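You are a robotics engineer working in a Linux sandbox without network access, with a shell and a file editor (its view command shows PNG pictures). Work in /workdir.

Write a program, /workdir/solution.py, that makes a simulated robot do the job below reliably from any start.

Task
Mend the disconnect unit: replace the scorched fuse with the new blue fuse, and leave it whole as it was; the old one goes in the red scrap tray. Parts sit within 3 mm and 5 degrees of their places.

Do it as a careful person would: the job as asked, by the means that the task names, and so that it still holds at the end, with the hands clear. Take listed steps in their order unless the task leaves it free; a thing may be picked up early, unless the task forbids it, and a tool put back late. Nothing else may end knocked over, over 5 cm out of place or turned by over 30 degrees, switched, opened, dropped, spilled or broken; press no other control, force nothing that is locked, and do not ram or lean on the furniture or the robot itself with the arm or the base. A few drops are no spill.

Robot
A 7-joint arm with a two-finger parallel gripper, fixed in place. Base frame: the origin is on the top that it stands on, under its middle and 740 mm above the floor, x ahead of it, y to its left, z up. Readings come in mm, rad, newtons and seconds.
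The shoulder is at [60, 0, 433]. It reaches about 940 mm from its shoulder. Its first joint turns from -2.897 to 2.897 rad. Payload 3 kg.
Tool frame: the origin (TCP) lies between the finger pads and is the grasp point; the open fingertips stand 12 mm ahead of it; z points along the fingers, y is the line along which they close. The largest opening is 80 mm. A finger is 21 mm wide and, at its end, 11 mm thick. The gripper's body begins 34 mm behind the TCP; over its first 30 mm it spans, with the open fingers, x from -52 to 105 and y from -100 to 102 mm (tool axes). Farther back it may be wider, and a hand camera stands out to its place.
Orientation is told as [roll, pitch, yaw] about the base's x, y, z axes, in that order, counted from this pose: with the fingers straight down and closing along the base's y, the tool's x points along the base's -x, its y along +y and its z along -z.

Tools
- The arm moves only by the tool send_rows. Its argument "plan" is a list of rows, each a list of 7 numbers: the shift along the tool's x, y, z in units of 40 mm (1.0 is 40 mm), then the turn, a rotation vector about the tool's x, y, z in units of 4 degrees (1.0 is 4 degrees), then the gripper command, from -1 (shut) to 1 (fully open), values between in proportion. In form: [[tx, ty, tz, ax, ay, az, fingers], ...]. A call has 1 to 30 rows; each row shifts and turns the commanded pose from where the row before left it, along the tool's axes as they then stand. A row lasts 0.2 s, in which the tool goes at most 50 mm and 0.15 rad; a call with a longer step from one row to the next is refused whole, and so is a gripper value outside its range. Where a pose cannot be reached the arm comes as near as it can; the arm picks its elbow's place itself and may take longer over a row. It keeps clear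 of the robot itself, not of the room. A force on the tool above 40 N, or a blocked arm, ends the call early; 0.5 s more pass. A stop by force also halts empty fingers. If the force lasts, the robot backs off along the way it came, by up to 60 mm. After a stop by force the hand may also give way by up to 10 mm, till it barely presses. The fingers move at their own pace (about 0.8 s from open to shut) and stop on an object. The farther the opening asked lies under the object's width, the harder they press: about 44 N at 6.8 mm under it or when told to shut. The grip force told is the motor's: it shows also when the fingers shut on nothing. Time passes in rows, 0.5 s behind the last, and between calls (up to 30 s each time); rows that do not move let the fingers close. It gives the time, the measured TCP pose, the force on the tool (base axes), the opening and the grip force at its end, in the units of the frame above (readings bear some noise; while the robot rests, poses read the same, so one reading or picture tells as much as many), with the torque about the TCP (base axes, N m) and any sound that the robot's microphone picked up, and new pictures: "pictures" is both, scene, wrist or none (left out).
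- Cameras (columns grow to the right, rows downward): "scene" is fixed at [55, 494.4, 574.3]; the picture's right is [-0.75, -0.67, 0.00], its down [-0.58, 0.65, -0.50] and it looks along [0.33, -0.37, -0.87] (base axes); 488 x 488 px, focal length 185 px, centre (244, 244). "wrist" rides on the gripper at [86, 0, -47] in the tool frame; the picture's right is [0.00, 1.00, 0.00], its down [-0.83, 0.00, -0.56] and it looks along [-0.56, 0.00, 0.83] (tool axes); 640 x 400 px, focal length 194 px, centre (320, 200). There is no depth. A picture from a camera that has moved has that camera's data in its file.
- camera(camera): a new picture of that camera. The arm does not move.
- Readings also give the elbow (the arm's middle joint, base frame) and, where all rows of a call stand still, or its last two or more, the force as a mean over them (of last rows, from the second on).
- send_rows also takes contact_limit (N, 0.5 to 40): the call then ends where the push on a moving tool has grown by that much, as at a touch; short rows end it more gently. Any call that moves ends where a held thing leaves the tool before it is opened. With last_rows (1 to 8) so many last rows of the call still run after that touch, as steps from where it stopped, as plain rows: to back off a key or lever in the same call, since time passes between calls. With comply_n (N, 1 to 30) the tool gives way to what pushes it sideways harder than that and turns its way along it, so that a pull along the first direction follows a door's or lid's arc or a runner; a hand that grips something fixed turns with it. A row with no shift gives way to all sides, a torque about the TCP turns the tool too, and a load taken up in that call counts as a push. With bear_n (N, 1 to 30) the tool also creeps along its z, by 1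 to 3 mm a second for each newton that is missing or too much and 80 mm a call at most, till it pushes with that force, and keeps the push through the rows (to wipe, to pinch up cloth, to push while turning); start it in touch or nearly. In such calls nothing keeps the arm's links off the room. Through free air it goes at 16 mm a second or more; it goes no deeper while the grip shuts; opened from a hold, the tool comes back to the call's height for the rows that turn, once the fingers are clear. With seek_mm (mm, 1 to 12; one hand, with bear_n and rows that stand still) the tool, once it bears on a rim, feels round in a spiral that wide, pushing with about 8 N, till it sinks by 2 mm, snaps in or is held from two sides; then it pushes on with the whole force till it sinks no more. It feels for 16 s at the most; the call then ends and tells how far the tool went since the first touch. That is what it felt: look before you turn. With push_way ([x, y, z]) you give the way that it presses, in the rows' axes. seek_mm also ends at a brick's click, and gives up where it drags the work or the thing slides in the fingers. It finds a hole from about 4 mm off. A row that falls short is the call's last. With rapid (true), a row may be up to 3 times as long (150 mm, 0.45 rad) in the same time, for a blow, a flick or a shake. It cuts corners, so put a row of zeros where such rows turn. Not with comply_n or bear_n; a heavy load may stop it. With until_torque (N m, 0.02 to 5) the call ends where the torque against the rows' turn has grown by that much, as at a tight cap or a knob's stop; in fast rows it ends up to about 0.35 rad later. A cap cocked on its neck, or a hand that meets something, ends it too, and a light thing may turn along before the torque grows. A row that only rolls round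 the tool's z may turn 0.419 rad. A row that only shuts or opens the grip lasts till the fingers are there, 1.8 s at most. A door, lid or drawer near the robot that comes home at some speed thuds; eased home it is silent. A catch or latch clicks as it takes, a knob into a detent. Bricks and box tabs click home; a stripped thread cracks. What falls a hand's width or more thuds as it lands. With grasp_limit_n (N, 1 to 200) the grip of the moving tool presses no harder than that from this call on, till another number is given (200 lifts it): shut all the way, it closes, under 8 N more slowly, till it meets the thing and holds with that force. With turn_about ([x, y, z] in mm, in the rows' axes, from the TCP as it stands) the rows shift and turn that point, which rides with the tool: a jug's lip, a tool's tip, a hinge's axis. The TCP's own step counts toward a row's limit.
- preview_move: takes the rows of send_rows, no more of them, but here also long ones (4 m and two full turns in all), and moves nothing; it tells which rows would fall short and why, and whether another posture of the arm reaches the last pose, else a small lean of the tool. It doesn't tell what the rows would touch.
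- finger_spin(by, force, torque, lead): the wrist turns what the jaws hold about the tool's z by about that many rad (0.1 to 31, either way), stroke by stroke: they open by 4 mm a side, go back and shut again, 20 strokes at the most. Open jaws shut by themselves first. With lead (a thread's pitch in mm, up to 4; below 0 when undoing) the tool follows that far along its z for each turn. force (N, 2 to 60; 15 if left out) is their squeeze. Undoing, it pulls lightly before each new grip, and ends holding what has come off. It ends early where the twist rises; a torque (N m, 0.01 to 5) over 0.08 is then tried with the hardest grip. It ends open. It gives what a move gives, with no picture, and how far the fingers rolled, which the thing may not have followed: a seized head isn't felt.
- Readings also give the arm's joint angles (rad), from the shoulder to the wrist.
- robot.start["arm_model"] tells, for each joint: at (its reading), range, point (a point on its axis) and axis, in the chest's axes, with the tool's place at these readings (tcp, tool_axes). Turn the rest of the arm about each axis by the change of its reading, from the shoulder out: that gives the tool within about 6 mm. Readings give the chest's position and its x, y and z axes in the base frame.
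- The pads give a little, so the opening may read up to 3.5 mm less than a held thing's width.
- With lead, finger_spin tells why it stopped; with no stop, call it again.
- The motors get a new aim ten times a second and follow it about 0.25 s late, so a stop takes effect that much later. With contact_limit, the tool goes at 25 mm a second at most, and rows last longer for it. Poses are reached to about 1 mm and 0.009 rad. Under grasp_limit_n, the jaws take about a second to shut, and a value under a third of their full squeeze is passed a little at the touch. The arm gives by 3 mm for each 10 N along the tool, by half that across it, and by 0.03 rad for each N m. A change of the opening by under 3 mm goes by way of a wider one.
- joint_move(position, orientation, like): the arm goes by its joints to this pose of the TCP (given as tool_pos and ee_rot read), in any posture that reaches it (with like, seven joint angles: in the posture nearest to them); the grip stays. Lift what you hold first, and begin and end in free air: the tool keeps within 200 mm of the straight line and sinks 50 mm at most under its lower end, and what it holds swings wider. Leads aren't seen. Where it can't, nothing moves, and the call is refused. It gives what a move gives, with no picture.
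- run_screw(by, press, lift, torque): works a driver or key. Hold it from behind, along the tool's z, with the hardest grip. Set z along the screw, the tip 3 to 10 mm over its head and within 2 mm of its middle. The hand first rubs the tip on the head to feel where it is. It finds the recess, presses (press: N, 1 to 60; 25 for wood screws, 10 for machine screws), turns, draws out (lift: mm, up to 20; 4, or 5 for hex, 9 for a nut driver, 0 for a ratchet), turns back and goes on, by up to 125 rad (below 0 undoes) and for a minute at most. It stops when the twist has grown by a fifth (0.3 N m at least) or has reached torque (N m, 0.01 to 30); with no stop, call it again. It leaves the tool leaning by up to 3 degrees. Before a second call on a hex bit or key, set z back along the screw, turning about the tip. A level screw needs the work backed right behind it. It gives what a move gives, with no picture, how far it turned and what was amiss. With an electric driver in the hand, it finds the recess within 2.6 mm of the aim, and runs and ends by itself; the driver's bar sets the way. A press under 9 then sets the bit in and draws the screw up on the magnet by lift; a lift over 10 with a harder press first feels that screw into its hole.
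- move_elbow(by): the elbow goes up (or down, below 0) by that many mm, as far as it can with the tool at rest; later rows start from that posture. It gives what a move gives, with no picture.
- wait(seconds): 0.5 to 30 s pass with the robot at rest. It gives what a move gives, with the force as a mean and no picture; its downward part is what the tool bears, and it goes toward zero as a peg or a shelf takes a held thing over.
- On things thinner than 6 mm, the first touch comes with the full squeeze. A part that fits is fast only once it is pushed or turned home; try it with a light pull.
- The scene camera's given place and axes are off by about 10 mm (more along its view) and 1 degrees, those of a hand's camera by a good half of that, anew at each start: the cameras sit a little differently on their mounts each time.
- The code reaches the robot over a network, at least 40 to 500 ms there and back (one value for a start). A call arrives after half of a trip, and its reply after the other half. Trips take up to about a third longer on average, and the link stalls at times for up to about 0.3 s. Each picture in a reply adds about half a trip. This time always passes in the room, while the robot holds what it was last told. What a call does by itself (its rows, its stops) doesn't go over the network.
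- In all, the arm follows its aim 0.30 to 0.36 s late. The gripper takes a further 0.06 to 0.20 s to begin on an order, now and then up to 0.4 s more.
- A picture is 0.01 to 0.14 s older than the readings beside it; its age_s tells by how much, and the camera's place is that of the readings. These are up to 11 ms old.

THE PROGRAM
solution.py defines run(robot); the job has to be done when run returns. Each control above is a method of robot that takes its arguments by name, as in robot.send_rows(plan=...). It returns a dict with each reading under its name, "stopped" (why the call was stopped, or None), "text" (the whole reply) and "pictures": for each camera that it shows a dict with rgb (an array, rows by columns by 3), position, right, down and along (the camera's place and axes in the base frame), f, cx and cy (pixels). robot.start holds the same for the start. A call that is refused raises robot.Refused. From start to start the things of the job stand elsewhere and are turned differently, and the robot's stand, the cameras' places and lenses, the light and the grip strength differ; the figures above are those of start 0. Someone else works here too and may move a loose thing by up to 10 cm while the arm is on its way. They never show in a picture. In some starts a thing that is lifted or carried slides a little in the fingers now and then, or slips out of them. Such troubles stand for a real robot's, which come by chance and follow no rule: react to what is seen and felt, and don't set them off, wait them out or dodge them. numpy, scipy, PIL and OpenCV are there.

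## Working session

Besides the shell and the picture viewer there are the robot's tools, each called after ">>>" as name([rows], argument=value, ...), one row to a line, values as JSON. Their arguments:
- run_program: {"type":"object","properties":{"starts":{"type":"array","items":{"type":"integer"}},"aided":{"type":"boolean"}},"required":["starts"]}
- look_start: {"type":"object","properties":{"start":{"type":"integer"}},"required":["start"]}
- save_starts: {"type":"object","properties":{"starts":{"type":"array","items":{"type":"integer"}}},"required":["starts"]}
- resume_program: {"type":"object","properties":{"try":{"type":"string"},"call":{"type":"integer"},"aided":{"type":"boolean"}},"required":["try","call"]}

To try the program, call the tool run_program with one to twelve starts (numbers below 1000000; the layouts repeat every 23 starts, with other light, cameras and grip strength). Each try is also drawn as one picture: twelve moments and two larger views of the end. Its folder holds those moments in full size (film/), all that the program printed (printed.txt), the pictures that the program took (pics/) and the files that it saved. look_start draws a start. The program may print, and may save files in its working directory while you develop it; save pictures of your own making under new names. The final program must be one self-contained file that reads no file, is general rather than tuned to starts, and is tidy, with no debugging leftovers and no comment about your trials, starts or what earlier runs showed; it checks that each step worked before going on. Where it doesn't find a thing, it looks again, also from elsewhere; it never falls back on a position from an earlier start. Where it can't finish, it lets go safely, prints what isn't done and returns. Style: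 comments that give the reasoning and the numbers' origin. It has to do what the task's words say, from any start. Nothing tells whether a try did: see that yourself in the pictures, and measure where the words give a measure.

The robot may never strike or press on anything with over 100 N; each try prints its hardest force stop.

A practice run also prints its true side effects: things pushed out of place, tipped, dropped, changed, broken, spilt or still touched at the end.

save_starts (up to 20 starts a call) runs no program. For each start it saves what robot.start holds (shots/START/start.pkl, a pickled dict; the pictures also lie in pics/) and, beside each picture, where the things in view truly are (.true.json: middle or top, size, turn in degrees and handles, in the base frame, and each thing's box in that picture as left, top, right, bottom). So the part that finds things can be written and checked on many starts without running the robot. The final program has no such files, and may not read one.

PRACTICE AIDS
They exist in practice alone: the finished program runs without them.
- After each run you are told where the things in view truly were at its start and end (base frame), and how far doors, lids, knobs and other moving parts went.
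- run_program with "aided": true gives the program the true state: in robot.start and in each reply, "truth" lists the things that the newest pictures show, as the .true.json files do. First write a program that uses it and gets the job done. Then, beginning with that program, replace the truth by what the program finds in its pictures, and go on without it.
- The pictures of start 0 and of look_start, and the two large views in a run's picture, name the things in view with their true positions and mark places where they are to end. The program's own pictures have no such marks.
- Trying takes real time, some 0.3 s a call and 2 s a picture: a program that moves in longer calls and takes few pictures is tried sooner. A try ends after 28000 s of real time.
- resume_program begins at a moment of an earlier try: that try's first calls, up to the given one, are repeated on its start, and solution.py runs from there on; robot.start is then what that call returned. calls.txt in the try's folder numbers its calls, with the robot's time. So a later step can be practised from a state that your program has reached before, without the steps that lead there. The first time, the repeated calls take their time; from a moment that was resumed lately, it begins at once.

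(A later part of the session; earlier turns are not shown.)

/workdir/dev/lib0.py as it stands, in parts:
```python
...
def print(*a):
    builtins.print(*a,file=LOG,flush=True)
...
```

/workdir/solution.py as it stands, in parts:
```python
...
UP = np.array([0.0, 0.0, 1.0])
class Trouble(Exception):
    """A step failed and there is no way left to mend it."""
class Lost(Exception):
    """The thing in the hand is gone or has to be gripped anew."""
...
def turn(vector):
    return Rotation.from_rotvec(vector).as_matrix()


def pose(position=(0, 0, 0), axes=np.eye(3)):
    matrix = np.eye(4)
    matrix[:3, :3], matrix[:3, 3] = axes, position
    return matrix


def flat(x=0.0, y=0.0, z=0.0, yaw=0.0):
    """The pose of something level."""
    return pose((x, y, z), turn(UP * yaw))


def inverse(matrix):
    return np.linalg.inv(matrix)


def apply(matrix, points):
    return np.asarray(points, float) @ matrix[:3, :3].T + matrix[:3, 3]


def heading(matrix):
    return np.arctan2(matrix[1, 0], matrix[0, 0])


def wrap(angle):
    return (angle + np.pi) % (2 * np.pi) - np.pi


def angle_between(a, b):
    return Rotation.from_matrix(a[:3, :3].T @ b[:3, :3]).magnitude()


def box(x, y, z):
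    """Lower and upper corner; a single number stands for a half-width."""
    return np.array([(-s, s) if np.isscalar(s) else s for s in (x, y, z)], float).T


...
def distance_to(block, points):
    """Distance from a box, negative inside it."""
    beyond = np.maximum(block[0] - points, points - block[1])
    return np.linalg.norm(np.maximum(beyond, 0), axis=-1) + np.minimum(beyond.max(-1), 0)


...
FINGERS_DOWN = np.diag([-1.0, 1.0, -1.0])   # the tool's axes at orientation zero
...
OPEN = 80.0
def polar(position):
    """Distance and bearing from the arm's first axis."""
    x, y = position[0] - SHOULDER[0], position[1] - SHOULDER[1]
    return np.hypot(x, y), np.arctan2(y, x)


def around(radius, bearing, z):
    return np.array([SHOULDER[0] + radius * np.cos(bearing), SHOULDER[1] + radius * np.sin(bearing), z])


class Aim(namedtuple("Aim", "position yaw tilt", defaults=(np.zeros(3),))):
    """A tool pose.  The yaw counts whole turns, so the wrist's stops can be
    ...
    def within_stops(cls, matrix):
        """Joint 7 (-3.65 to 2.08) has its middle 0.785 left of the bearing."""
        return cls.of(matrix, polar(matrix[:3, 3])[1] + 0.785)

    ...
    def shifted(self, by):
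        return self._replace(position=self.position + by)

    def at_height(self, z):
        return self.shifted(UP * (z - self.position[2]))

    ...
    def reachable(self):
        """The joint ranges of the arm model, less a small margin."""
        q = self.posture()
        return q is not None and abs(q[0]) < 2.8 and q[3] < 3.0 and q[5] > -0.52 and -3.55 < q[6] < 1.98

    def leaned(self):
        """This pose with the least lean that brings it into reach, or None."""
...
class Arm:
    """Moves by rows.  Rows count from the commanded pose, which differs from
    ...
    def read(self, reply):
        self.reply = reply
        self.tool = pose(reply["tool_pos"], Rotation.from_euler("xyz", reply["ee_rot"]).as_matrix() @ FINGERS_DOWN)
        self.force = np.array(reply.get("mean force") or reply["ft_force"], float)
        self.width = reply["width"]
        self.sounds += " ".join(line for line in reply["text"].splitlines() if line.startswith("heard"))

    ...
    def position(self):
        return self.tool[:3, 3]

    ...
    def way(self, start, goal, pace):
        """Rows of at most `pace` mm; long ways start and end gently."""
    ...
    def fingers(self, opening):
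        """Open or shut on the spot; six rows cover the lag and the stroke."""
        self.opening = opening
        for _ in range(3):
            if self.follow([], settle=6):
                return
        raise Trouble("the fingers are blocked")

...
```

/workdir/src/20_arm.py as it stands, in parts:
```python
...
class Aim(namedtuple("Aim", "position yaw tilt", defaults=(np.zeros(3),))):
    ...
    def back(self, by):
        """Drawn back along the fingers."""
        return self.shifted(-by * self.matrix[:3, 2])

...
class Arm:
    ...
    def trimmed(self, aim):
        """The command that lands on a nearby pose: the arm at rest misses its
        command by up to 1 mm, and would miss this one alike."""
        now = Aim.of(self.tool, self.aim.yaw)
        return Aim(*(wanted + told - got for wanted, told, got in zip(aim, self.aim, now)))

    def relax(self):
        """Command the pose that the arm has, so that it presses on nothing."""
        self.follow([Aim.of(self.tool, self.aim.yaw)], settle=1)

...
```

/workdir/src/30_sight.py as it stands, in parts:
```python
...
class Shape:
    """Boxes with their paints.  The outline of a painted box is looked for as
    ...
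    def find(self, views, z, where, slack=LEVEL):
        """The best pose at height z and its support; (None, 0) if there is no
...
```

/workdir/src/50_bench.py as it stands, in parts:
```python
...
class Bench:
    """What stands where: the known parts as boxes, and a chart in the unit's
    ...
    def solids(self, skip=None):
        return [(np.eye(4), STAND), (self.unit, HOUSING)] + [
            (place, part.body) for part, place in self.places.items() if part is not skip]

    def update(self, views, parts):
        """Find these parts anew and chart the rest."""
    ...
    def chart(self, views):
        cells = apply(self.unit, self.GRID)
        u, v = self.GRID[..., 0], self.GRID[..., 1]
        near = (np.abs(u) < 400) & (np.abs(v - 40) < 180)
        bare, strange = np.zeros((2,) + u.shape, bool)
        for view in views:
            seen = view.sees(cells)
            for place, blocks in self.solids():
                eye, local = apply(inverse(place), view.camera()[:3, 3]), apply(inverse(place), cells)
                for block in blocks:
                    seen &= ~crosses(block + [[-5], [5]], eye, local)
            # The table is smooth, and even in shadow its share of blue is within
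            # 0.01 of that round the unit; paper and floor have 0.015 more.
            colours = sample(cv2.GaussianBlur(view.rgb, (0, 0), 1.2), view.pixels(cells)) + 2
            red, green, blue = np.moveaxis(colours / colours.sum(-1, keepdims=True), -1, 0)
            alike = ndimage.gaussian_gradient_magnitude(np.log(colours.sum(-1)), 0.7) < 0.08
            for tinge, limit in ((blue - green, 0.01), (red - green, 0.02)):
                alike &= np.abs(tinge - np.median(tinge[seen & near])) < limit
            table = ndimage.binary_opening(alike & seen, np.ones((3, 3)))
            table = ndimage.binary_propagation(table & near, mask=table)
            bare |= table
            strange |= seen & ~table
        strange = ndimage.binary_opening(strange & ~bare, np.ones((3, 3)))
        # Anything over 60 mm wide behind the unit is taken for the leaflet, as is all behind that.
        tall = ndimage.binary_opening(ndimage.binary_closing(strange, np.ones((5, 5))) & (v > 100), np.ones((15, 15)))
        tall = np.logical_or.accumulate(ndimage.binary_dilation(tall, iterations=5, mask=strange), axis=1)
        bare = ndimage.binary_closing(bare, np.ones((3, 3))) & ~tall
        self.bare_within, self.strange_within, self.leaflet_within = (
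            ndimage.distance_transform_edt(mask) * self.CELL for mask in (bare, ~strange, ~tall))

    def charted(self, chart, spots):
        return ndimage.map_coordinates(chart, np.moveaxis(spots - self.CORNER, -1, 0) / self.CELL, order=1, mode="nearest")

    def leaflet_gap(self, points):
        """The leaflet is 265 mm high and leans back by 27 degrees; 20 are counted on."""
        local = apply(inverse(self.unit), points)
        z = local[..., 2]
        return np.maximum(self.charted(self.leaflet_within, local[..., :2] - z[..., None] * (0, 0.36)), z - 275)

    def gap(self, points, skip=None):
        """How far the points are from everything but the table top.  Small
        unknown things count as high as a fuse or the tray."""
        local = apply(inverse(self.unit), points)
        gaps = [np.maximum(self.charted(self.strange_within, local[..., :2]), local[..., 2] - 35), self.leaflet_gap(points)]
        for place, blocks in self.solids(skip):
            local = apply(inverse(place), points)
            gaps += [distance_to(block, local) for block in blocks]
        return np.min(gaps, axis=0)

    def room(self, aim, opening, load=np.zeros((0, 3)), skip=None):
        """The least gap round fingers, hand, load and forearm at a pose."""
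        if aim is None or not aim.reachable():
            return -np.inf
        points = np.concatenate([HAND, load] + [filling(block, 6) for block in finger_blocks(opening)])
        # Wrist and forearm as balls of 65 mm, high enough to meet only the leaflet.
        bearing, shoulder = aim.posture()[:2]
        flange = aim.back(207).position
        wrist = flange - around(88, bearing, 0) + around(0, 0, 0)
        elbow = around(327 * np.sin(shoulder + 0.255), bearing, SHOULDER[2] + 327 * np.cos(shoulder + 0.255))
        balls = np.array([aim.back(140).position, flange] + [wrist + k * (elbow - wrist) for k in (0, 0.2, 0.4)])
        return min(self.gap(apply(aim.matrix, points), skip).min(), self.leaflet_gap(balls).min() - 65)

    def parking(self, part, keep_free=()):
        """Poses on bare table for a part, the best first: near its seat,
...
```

View /workdir/my/a.png

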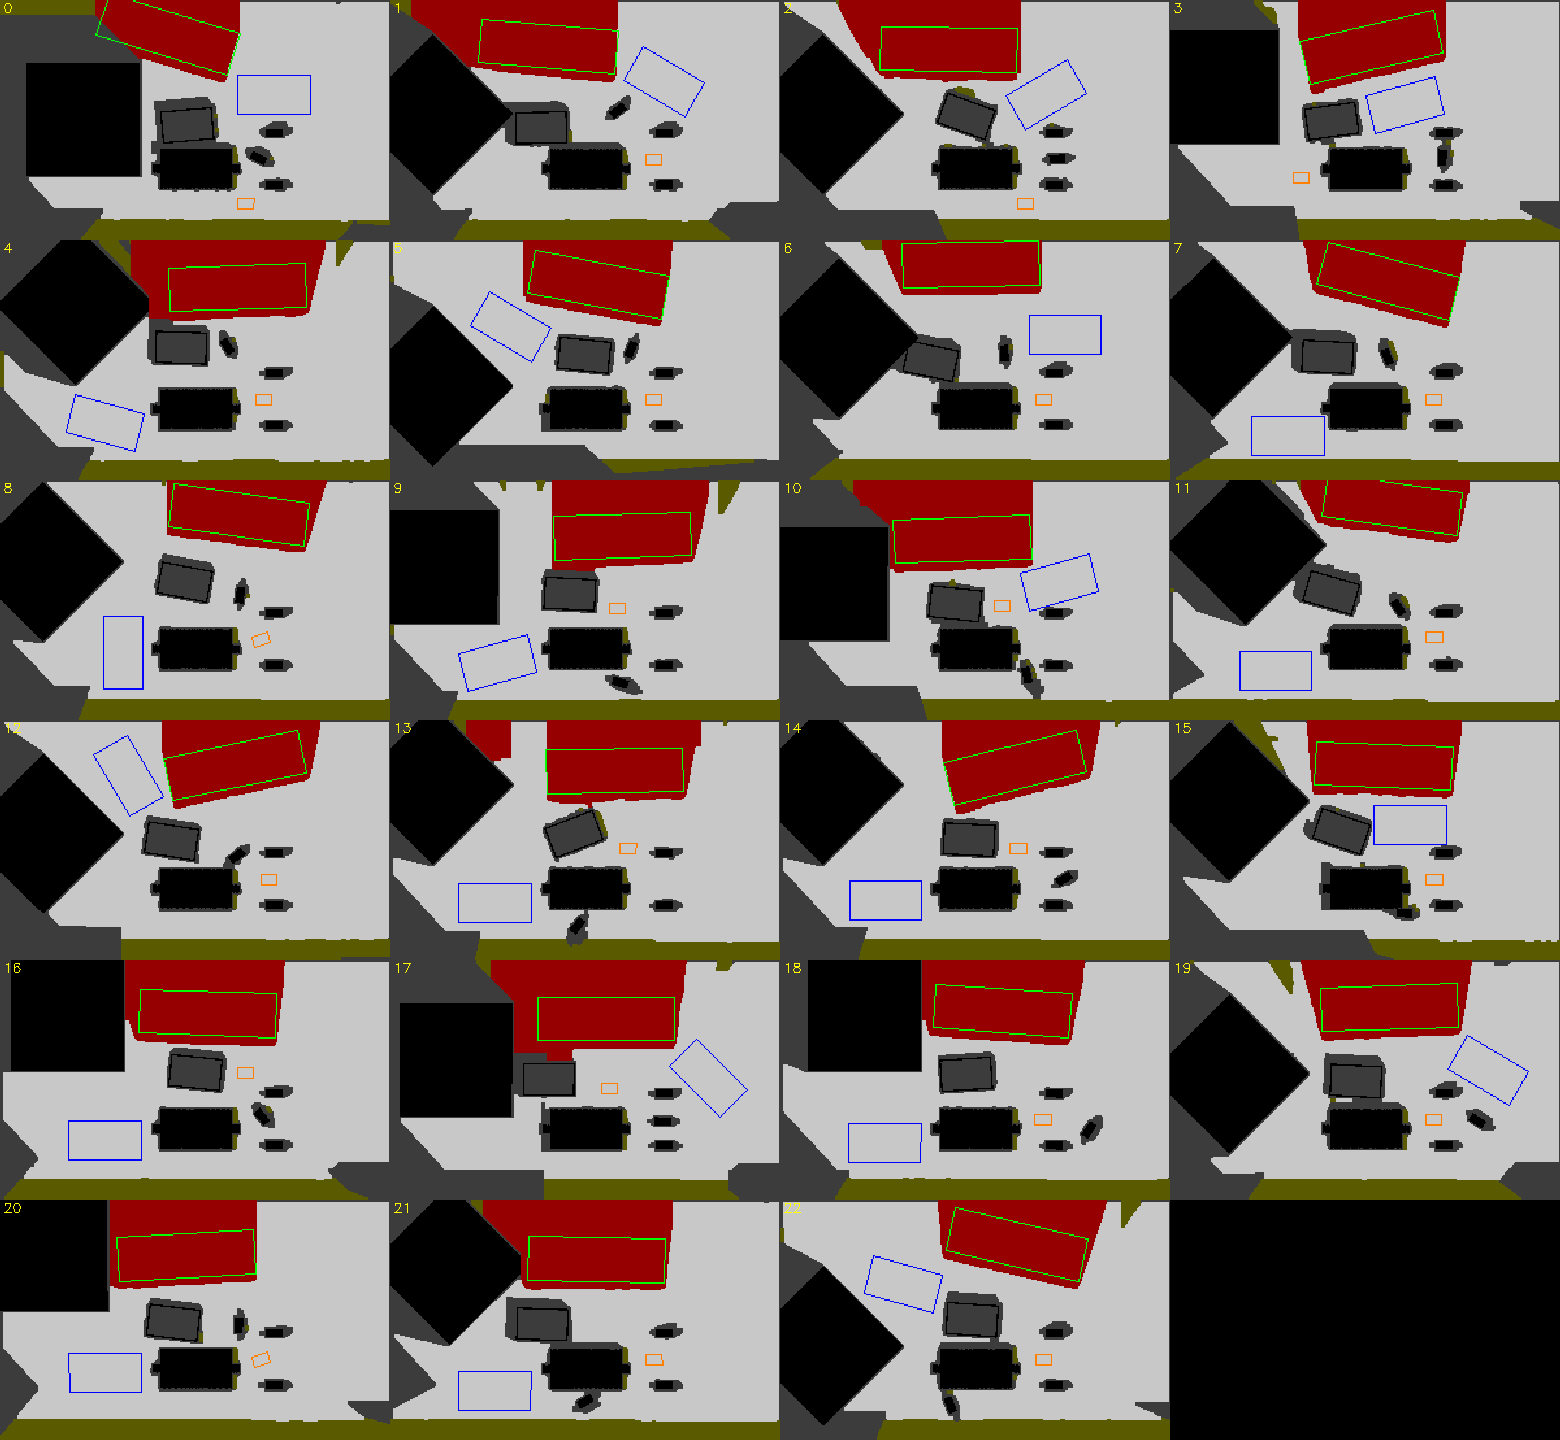

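```bash
cd /workdir && python - <<'E'
p='src/50_bench.py'; s=open(p).read()
a=s.index('            alike = ndimage.gaussian'); b=s.index('        # Anything over 60')
s=s[:a]+'''            alike = np.all([np.abs(tinge - np.median(tinge[seen & near])) < limit
                            for tinge, limit in ((blue - green, 0.01), (red - green, 0.02))], axis=0)
            smooth = ndimage.gaussian_gradient_magnitude(np.log(colours.sum(-1)), 0.7) < 0.08
            table = ndimage.binary_opening(alike & smooth & seen, np.ones((3, 3)))
            bare |= ndimage.binary_propagation(table & near, mask=table)
            strange |= seen & ~alike
        # The blurred rims of known things are nothing strange.
        strange = ndimage.binary_opening(strange & ~bare & (self.known_gap(cells) > 12), np.ones((2, 2)))
'''+s[b:]
a=s.index('    def gap(self'); b=s.index('    def room(')
s=s[:a]+'''    def known_gap(self, points, skip=None):
        gaps = []
        for place, blocks in self.solids(skip):
            local = apply(inverse(place), points)
            gaps += [distance_to(block, local) for block in blocks]
        return np.min(gaps, axis=0)

    def gap(self, points, skip=None):
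        """How far the points are from everything but the table top.  Small
        unknown things count as high as a fuse or the tray."""
        local = apply(inverse(self.unit), points)
        strange = np.maximum(self.charted(self.strange_within, local[..., :2]), local[..., 2] - 35)
        return np.min([strange, self.leaflet_gap(points), self.known_gap(points, skip)], axis=0)

'''+s[b:]
open(p,'w').write(s)
E
cat > src/60_job.py <<'E'

# ----------------------------------------------------------------------- job

HIGH = 400.0        # tool height above everything on the table
CARRY = 65.0        # height of a carried part's underside, 15 mm over the housing
LOOK = 90.0         # from this far above its grip a whole part is in the picture
# Tool positions and turns in the unit's frame from which the table is seen.
SURVEY = ((0, -40, 320, 1.57), (200, 60, 320, 1.57), (40, 60, 320, 0))
CLOSE = ((0, 30, 140, 1.57), (0, 0, 170, 0))
IN_HAND = (8, 0.3, 8, 0.003, 0.2, 0.005)    # between flat pads a part can only slide and pitch


def levelled(place, z):
    return flat(*place[:2, 3], z, heading(place))


def within(distance, place):
    return lambda point: np.linalg.norm(point[:2] - place[:2, 3]) < distance


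def apart(a, b):
    """How far two poses differ, in mm at 50 mm from their origin."""
    return np.linalg.norm(a[:3, 3] - b[:3, 3]) + 50 * angle_between(a, b)


class Job:
    def __init__(self, robot):
        self.arm = Arm(robot)
        self.bench = None
        self.held = None        # the part in the fingers,
        self.in_hand = None     # and its pose in the tool frame
        self.release_at = OPEN

    # ---- moving

    def move(self, *goals, **options):
        """A move that notices when the held part is gone."""
        arrived = self.arm.move(*goals, **options)
        if self.held and abs(self.arm.width - self.held.width) > 4:
            part, self.held = self.held, None
            raise Lost(f"the {part.name} slipped out of the fingers")
        return arrived

    def room(self, aim):
        if self.held:
            return self.bench.room(aim, self.held.width, apply(self.in_hand, self.held.points))
        return self.bench.room(aim, self.arm.opening)

    def travel(self, goal, **options):
        """Up, across and down, at the least height that clears everything."""
        for z in np.arange(max(self.arm.aim.position[2], goal.position[2]), HIGH + 60, 12):
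            start, end = self.arm.aim.at_height(z).leaned(), goal.at_height(z).leaned()
            if start and end and all(self.room(aim) > 10 for aim in self.arm.way(start, end, 30)):
                stops = [b for a, b in ((self.arm.aim, start), (start, end), (end, goal)) if apart(a.matrix, b.matrix) > 0.1]
                if self.move(*stops, pace=25 if self.held else 40, **options):
                    return
                raise Trouble("the arm was stopped on its way")
        raise Trouble("there is no free way for the arm")

    def above(self, unit, u, v, z, yaw):
        return Aim.within_stops(unit @ flat(u, v, z, yaw) @ pose(axes=FINGERS_DOWN)).leaned()

    # ---- looking

    def find_unit(self):
        """Look out over the table, first the way that the arm points."""
        arm = self.arm
        ahead = polar(arm.position)[1]
        arm.fingers(OPEN)
        for swing in (0, -0.8, 0.8, -1.6, 1.6, -2.4):
            bearing = np.clip(ahead + swing, -1.8, 1.8)     # further round stands the camera's pole
            arm.move(arm.aim.at_height(HIGH), Aim(around(350, bearing, HIGH), bearing), settle=2, look=True)
            if self.calibrate():
                return
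            arm.mount = np.zeros(6)
        raise Trouble("the disconnect unit is nowhere to be seen")

    def calibrate(self):
        """Fit the lid's pose and the camera's mount together, to views from
        far and near and with the hand turned.  Each view is first fitted by
        itself, since the earlier ones cannot yet foretell it."""
        arm, views, lid = self.arm, [], None
        z = LID.seat[2, 3]
        for stand in (None,) + SURVEY + CLOSE:
            if stand and not arm.move(self.above(levelled(lid, 0), *stand), settle=2, look=True):
                return False
            view = arm.view()
            where = within(120, lid) if stand else lambda point: 200 < polar(point)[0] < 850
            found, support = LID.shape.find([view], z, where, (10, 10, 10, 0.02, 0.02, 0.1))
            if support < 0.6:
                return False
            views.append(view)
            lid = LID.shape.fit(views, lid if stand else levelled(found, z), LEVEL, (2, 2, 1.5),
                                (6, 6, 8, 0.012, 0.012, 0.012), found)
        if LID.shape.support(views, lid) < 0.7:
            return False
        self.bench = Bench(levelled(lid, 0))
        self.bench.update(views[1:1 + len(SURVEY)], (TRAY, NEW_FUSE) + SPARES)
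        return True

    def survey(self, shift=0):
        """Look at the whole table again."""
        views = []
        for u, v, z, yaw in reversed(SURVEY):
            self.travel(self.above(self.bench.unit, u + shift, v, z, yaw), settle=2, look=True)
            views.append(self.arm.view())
        loose = {TRAY, NEW_FUSE, LID, PLUG, *SPARES} - self.bench.seated - {self.held}
        self.bench.update(views, loose)

    def search(self, part):
        """Make sure that a part's place is known, if need be from other stands."""
        for shift in (0, -100, 100):
            if part not in self.bench.places:
                self.survey(shift)
        if part not in self.bench.places:
            raise Trouble(f"the {part.name} is nowhere to be seen")

    def sight(self, part):
        """Find a part in the present view, near where it should be."""
        believed = self.bench.places.pop(part)
        place, support = part.shape.find([self.arm.view()], believed[2, 3], within(160, believed))
        if support < (0.3 if part is TRAY else 0.55):
            return False
        if part is not LID and abs(wrap(heading(place) - heading(believed))) > np.pi / 2:
            place = place @ flat(yaw=np.pi)     # all but the lid look the same from either end
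        self.bench.places[part] = place
        return True

    def check_hold(self):
        """Measure how the part now sits in the fingers."""
        part, view = self.held, self.arm.view()
        if part is OLD_FUSE:
            return
        best = None, 0
        for slide, drop, pitch in [(0, 0, 0)] + list(itertools.product((0, -7, 7), (0, -7), (0, -0.2, 0.2)))[1:]:
            guess = view.tool @ self.in_hand @ pose((slide, 0, drop), turn((0, pitch, 0)))
            place = part.shape.fit([view], guess, IN_HAND, (10, 5, 3, 2))
            best = max(best, (place, part.shape.support([view], place, 1.5)), key=lambda found: found[1])
            if best[1] > 0.75:
                break
        if best[1] > 0.4:
            self.in_hand = inverse(view.tool) @ best[0]

    # ---- taking

    def grasp_for(self, part):
        """The tool pose and opening for a part: central, wide open and upright
        where there is room for that."""
        place, options = self.bench.places[part], []
        if part in self.bench.seated:
            return Aim.within_stops(place @ pose(UP * part.grip, FINGERS_DOWN)), part.width + 16
        for half_turns, along, spare in itertools.product((0,) if part is LID else (0, 1),
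                                                          (0, -4, 4, -8, 8, -12, 12), (18, 11, 6)):
            aim = Aim.within_stops(place @ flat(along, 0, 0, np.pi * half_turns) @ pose(UP * part.grip, FINGERS_DOWN)).leaned()
            if aim and aim.back(LOOK).leaned():
                room = self.bench.room(aim, part.width + spare, skip=part)
                swing = abs(aim.yaw - heading(self.bench.unit))
                cost = abs(along) - spare / 2 - 3 * min(room, 5) + swing + 20 * half_turns * (part is PLUG)
                options.append((room < 1, cost, len(options), aim, part.width + spare))
        if not options or min(options)[0]:
            raise Trouble(f"there is no room for the fingers at the {part.name}")
        return min(options)[-2:]

    def approach(self, part):
        """Hover over the part with open fingers.  Someone may have moved it, so
        it is sighted again until it stays where the grasp was planned."""
        for _ in range(8):
            self.search(part)
            aim, opening = self.grasp_for(part)
            self.arm.opening = opening
            self.travel(aim.back(LOOK).leaned(), settle=2, look=True)
            planned = self.bench.places[part]
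            if part is not OLD_FUSE and not (self.sight(part) and apart(planned, self.bench.places[part]) < 10):
                continue
            planned = self.bench.places[part]
            aim, self.arm.opening = self.grasp_for(part)
            clear = part.height - part.grip + 12 + 8       # the fingertips 8 mm over the part
            if not self.move(aim.back(clear), pace=20, settle=2, look=True):
                continue
            view = self.arm.view()
            place = planned if part is OLD_FUSE else part.shape.fit([view], planned)
            if part is OLD_FUSE or part.shape.support([view], place, 1.5) > 0.45 and apart(place, planned) < 4:
                return aim
        raise Trouble(f"the {part.name} can't be located")

    def take(self, part):
        """Grip a part and draw it straight up, slowly while clips may hold it."""
        arm, bench = self.arm, self.bench
        aim = self.approach(part)
        self.release_at = arm.opening
        if not self.move(arm.trimmed(aim), pace=3, contact_limit=8, settle=1):
            self.move(aim.back(LOOK).leaned(), pace=10)
            raise Lost(f"the fingers met something at the {part.name}")
        arm.fingers(0)
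        if abs(arm.width - part.width) > 3.5:
            arm.fingers(self.release_at)
            self.move(aim.back(LOOK).leaned(), pace=10)
            raise Lost(f"the fingers missed the {part.name}")
        # The pads turn the part square to themselves and centre it.
        held = inverse(arm.tool) @ bench.places.pop(part)
        if held[0, 0] > 0:
            held = held @ flat(yaw=np.pi)
        pitch = np.arctan2(held[2, 0], -held[0, 0])
        self.held, self.in_hand = part, pose(held[:3, 3] * (1, 0, 1), turn((0, pitch, 0)) @ FINGERS_DOWN)
        bench.seated.discard(part)
        start = arm.aim
        if not self.move(start.shifted(UP * (part.entry + 6)), pace=2):
            raise Trouble(f"the {part.name} does not come off")
        lifted = max(CARRY - (arm.tool @ self.in_hand)[2, 3], 10)
        self.move(arm.aim.shifted(UP * lifted).leaned(), pace=12, settle=2, look=True)
        self.check_hold()

    # ---- putting down

    def aim_for(self, place, above=0.0):
        """The tool pose that brings the held part to a place, or over it."""
        return Aim.within_stops(flat(z=above) @ place @ inverse(self.in_hand))

    def release(self):
        arm, part = self.arm, self.held
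        arm.relax()
        self.bench.places[part] = arm.tool @ self.in_hand
        self.held = None
        arm.fingers(self.release_at)
        self.move(arm.aim.back(35), pace=8)
        self.move(arm.aim.back(LOOK - 35).leaned(), pace=25, settle=2, look=True)

    def set_down(self, place):
        """Lower the part onto something level and let go.  False, with the part
        lifted again, if it touches anything before."""
        part = self.held
        self.travel(self.aim_for(place, CARRY).leaned(), settle=2, look=True)
        self.check_hold()
        aim = self.aim_for(place).leaned()
        if self.move(aim.shifted(UP * 8), pace=5, contact_limit=6):
            self.move(aim.shifted(-UP * 4), pace=1.5, contact_limit=3)
        if self.arm.position[2] > aim.position[2] + (14 if part is OLD_FUSE else 4):
            self.move(self.aim_for(place, CARRY).leaned(), pace=10)
            return False
        self.release()
        self.bench.places[part] = levelled(self.bench.places[part], place[2, 3])
        return True

    def spot_for(self, part, keep_free):
        """The best parking place at which the hand has room, now and when it comes back."""
        bench = self.bench
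        if NEW_FUSE in bench.places and NEW_FUSE not in bench.seated:
            keep_free = keep_free + [(bench.places[NEW_FUSE], box(45, 45, 50))]
        for place in itertools.islice(bench.parking(part, keep_free), 0, 3000, 3):
            aim = Aim.within_stops(place @ pose(UP * part.grip, FINGERS_DOWN))
            if aim.back(LOOK).reachable() and bench.room(aim, part.width + 18) > 6:
                return place
        raise Trouble(f"there is no room on the table for the {part.name}")

    def park(self):
        part, keep_free = self.held, []
        if LID in self.bench.seated:
            keep_free.append((self.spot_for(LID, []), box(120, 70, 50)))
        for _ in range(3):
            place = self.spot_for(part, keep_free)
            if self.set_down(place):
                return
            keep_free.append((place, part.body[0]))
        raise Trouble(f"the {part.name} can't be put down")

    def place_in_tray(self):
        """The middle of the tray is best, but the robot's stand or the leaflet may be in the hand's way."""
        options = []
        for half_turns, along, yaw in itertools.product((0, 1), (0, -10, 10, -20, 20), (0, -0.25, 0.25)):
            place = self.bench.places[TRAY] @ flat(along, 0, 4, np.pi * half_turns + yaw)
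            aim = self.aim_for(place).leaned()
            if aim and aim.back(LOOK).leaned():
                room = self.bench.room(aim, self.release_at)
                swing = abs(aim.yaw - self.arm.aim.yaw)
                cost = abs(along) / 10 + 4 * abs(yaw) + swing + 10 * np.linalg.norm(aim.tilt) - min(room, 10)
                options.append((room < 2, cost, len(options), place))
        if not options or min(options)[0]:
            raise Trouble("there is no room for the hand at the scrap tray")
        return min(options)[-1]

    def scrap(self):
        """Lay the held fuse in the tray, and see that it lies there."""
        bench = self.bench
        self.release_at = OLD_FUSE.width + 8
        for _ in range(5):
            self.search(TRAY)
            planned, place = bench.places[TRAY], self.place_in_tray()
            self.travel(self.aim_for(place, 170).leaned(), settle=2, look=True)
            if self.sight(TRAY) and apart(planned, bench.places[TRAY]) < 10 and self.set_down(place):
                return
        raise Trouble("the scorched fuse can't be laid in the tray")

    def press(self, aim):
        """Push the held part down till it snaps in.  Clips take up to 15 N; only
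        a part that is all but home gets up to 24 N."""
        arm = self.arm
        arm.sounds, unloaded = "", arm.force[2]
        self.move(arm.trimmed(aim).shifted(-UP * 2), pace=1.5, contact_limit=7)
        for _ in range(25):
            self.move(settle=3)
            short, push = arm.position[2] - aim.position[2], arm.force[2] - unloaded
            if "snap" in arm.sounds or push > (24 if short < 3.5 else 15):
                break
            self.move(arm.aim.shifted(-UP * 1.2))
        return "snap" in arm.sounds

    def seat(self):
        """Put the held part into its seat; if it stands on the rim, try beside."""
        part, arm = self.held, self.arm
        home = self.bench.unit @ part.seat
        self.travel(self.aim_for(home, CARRY + 5 - home[2, 3]), settle=2, look=True)
        self.check_hold()
        for u, v in ((0, 0), (0, 0), (1.5, 0), (-1.5, 0), (0, 1.5), (0, -1.5), (3, 0), (-3, 0)):
            target = home @ flat(u, v)
            self.move(self.aim_for(target, part.entry + 5), pace=5, settle=2, look=True, contact_limit=10)
            self.check_hold()
            self.move(arm.trimmed(self.aim_for(target, part.entry + 4)), settle=4)
            if self.press(self.aim_for(target)):
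                self.release()
                self.bench.places[part] = home
                self.bench.seated.add(part)
                return
            self.move(self.aim_for(target, part.entry + 8), pace=3)
        raise Trouble(f"the {part.name} does not snap in")

    # ---- the steps

    def shift(self, part, put):
        """Take a part and put it somewhere; after a mishap, begin again."""
        for _ in range(5):
            try:
                self.take(part)
                return put()
            except Lost as mishap:
                print(f"{mishap}; trying again")
                self.arm.fingers(OPEN)
        raise Trouble(f"the {part.name} can't be held")

    def withdraw(self):
        if self.held:
            self.park()
        self.arm.move(self.arm.aim.at_height(max(self.arm.aim.position[2], 250)).leaned())


def run(robot):
    job = Job(robot)
    steps = [("find the unit", job.find_unit),
             ("find the blue fuse", lambda: job.search(NEW_FUSE)),
             ("pull the service plug", lambda: job.shift(PLUG, job.park)),
             ("take the lid off", lambda: job.shift(LID, job.park)),
             ("scrap the scorched fuse", lambda: job.shift(OLD_FUSE, job.scrap)),
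             ("fit the blue fuse", lambda: job.shift(NEW_FUSE, job.seat)),
             ("put the lid back", lambda: job.shift(LID, job.seat)),
             ("put the service plug back", lambda: job.shift(PLUG, job.seat))]
    try:
        while steps:
            steps[0][1]()
            steps.pop(0)
    except Trouble as trouble:
        print(f"Stopped: {trouble}.  Not done: {'; '.join(name for name, _ in steps)}.")
    job.withdraw()
E
cat > dev/wrap.py <<'E'

# ===== development wrapper =====
import pickle as _pk, traceback as _tb, time as _tm
_LOG=open('log.txt','w'); _TRUTH={}; _ST=dict(n=0,calls=0,ind=0,job=None,t=0)
np.set_printoptions(precision=2,suppress=True,linewidth=220)
def _log(*a): print('%6.1f c%-3d'%(_ST['t'],_ST['calls']),' '*_ST['ind'],*a,file=_LOG,flush=True)
_NAMES={'lid':'grey lid','service plug':'orange service plug','scrap tray':'red scrap tray'}
def _d(a,b):
    d=inverse(a)@b; return np.r_[d[:3,3],Rotation.from_matrix(d[:3,:3]).as_rotvec(degrees=True)].round(1)
def _err(part,place):
    t=_TRUTH.get(_NAMES.get(part.name,part.name))
    if t is None or place is None: return ''
    mid=apply(place,(0,0,part.height/2)); e=(np.array(t['centre'])-mid)@place[:3,:3]
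    return f"truth-est {e.round(1)} yaw {((t['yaw']-np.degrees(heading(place))+90)%180-90):.1f}"
_read=Arm.read
def _r(self,reply):
    _read(self,reply); _ST['t']=reply['time']
    if reply is not self.robot.start: _ST['calls']+=1
    if reply.get('pictures') and 'truth' in reply: _TRUTH.clear(); _TRUTH.update({t['name']:t for t in reply['truth']})
    ex=[l for l in reply['text'].splitlines() if l.startswith('heard') or 'out of reach' in l]
    if reply['stopped'] or ex: _log('!',reply['stopped'] and reply['stopped'][:110],ex,'F',self.force,'w',self.width,'z',self.position[2])
Arm.read=_r
_view=Arm.view
def _v(self):
    v=_view(self); j=_ST['job']; _ST['n']+=1
    pic=dict(self.reply['pictures']['wrist']); 
    _pk.dump(dict(pic=pic,tool=self.tool,width=self.width,truth=list(_TRUTH.values()),mount=self.mount,held=j.held and j.held.name,in_hand=j.in_hand,unit=j.bench and j.bench.unit,
      places=j.bench and {p.name:m for p,m in j.bench.places.items()}),open('v%03d.pkl'%_ST['n'],'wb'))
    _log('view',_ST['n'],'q5 %.2f'%self.reply['joint angles'][4],'miss',_d(self.aim.matrix,self.tool)); return v
Arm.view=_v
def _trace(cls,name,after=None):
    f=getattr(cls,name)
    def g(self,*a,**k):
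        _log(name,*[x.name for x in a if isinstance(x,Part)]); _ST['ind']+=2
        try:
            pre=getattr(self,'in_hand',None); r=f(self,*a,**k)
            if after: _log('->',*after(self,r,pre,*a))
            return r
        except (Lost,Trouble) as e: _log('EXC',repr(e)); raise
        finally: _ST['ind']-=2
    setattr(cls,name,g)
def _pl(j): return [f"\n            {p.name} {_d(j.bench.unit,m)[[0,1,2,5]]} {_err(p,m)}" for p,m in j.bench.places.items() if p not in j.bench.seated] if j.bench else []
_trace(Job,'calibrate',lambda j,r,pre:[r,j.arm.mount[:3],np.degrees(j.arm.mount[3:]),j.bench and _err(LID,j.bench.places[LID])]+_pl(j))
_trace(Job,'survey',lambda j,r,pre,*a:_pl(j))
_trace(Job,'sight',lambda j,r,pre,p:[r,r and _d(j.bench.unit,j.bench.places[p]),_err(p,j.bench.places.get(p))])
_trace(Job,'check_hold',lambda j,r,pre:['change',_d(pre,j.in_hand),'hold',_d(pose(UP*j.held.grip,FINGERS_DOWN),j.in_hand),_err(j.held,j.arm.tool@j.in_hand),'w',j.arm.width])
_trace(Job,'press',lambda j,r,pre,aim,*a:[r,'short',(j.arm.position-aim.position).round(1),'F',j.arm.force])
_trace(Job,'set_down',lambda j,r,pre,place:[r,_d(j.bench.unit,place)[[0,1,5]]])
for _n in 'take','park','scrap','seat','release','withdraw': _trace(Job,_n)
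_sup=Shape.support
_init=Job.__init__
def _i(self,robot): _ST['job']=self; _init(self,robot)
Job.__init__=_i
_run=run
def run(robot):
    t=_tm.time(); c=_tm.process_time()
    try: _run(robot)
    except Exception: _log(_tb.format_exc()); raise
    _log('end; real %.0f cpu %.0f'%(_tm.time()-t,_tm.process_time()-c))
E
cat > build.sh <<'E'
#!/bin/sh
# build.sh [dev]
cd /workdir; cat src/[1-8]*.py > solution.py; [ "$1" = dev ] && cat dev/wrap.py >> solution.py; python -m py_compile solution.py && wc -l solution.py
E
chmod +x build.sh; ./build.sh dev; python /tmp/t2.py | cut -c1-100
```

```text
1059 solution.py
0 7 [(0, 240.0, 228.0, 0.0, 640), (0, 160.0, -108.0, 0.0, 568)] 1.4 2.2
1 7 [(0, 240.0, 268.0, -30.0, 701), (2, 208.0, 28.0, 0.0, 648)] 1.2 2.0
2 7 [(3, 208.0, 220.0, 30.0, 658), (0, 160.0, -108.0, -0.0, 628)] 1.2 2.1
3 7 [(0, 120.0, 196.0, 15.0, 600), (25, -200.0, -28.0, 0.0, 342)] 1.3 2.2
4 7 [(9, -280.0, -44.0, -15.0, 287), (2, 208.0, 28.0, -0.0, 584)] 1.3 2.2
5 7 [(0, -232.0, 252.0, -30.0, 334), (2, 208.0, 28.0, 0.0, 646)] 1.2 2.0
6 7 [(0, 272.0, 228.0, -0.0, 665), (2, 208.0, 28.0, -0.0, 605)] 1.1 2.0
7 7 [(1, -240.0, -84.0, 0.0, 297), (2, 208.0, 28.0, 0.0, 654)] 1.1 2.1
8 7 [(0, -224.0, -20.0, -90.0, 297), (2, 200.0, 28.0, 15.0, 657)] 1.1 2.0
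9 7 [(0, -272.0, -44.0, 15.0, 298), (0, 96.0, 124.0, 0.0, 577)] 1.1 2.0
10 7 [(51, 256.0, 204.0, 15.0, 740), (0, 80.0, 132.0, 0.0, 560)] 1.2 2.4
11 7 [(0, -280.0, -68.0, 0.0, 310), (2, 208.0, 36.0, 0.0, 581)] 1.1 1.9
12 7 [(0, -208.0, 348.0, -60.0, 347), (0, 224.0, 28.0, -0.0, 664)] 1.2 1.9
13 7 [(0, -280.0, -44.0, 0.0, 322), (0, 120.0, 124.0, 0.0, 568)] 1.1 1.9
14 7 [(0, -280.0, -36.0, 0.0, 315), (0, 128.0, 124.0, 0.0, 576)] 1.1 1.9
15 7 [(13, 136.0, 196.0, 0.0, 523), (2, 208.0, 28.0, 0.0, 616)] 1.1 2.0
16 7 [(0, -280.0, -36.0, -0.0, 340), (0, 152.0, 172.0, -0.0, 590)] 1.3 2.1
17 7 [(2, 376.0, 156.0, -45.0, 696), (0, 72.0, 124.0, 0.0, 395)] 1.2 2.1
18 7 [(0, -280.0, -44.0, -0.0, 329), (2, 208.0, 28.0, -0.0, 635)] 1.3 2.1
19 7 [(35, 376.0, 180.0, -30.0, 769), (2, 208.0, 28.0, 0.0, 598)] 1.2 2.1
20 7 [(0, -280.0, -12.0, -0.0, 345), (24, 200.0, 28.0, 15.0, 721)] 1.2 2.1
21 7 [(0, -280.0, -68.0, -0.0, 324), (2, 208.0, 28.0, -0.0, 631)] 1.1 1.9
22 7 [(0, -224.0, 260.0, -15.0, 345), (2, 208.0, 28.0, 0.0, 646)] 1.1 1.9
```

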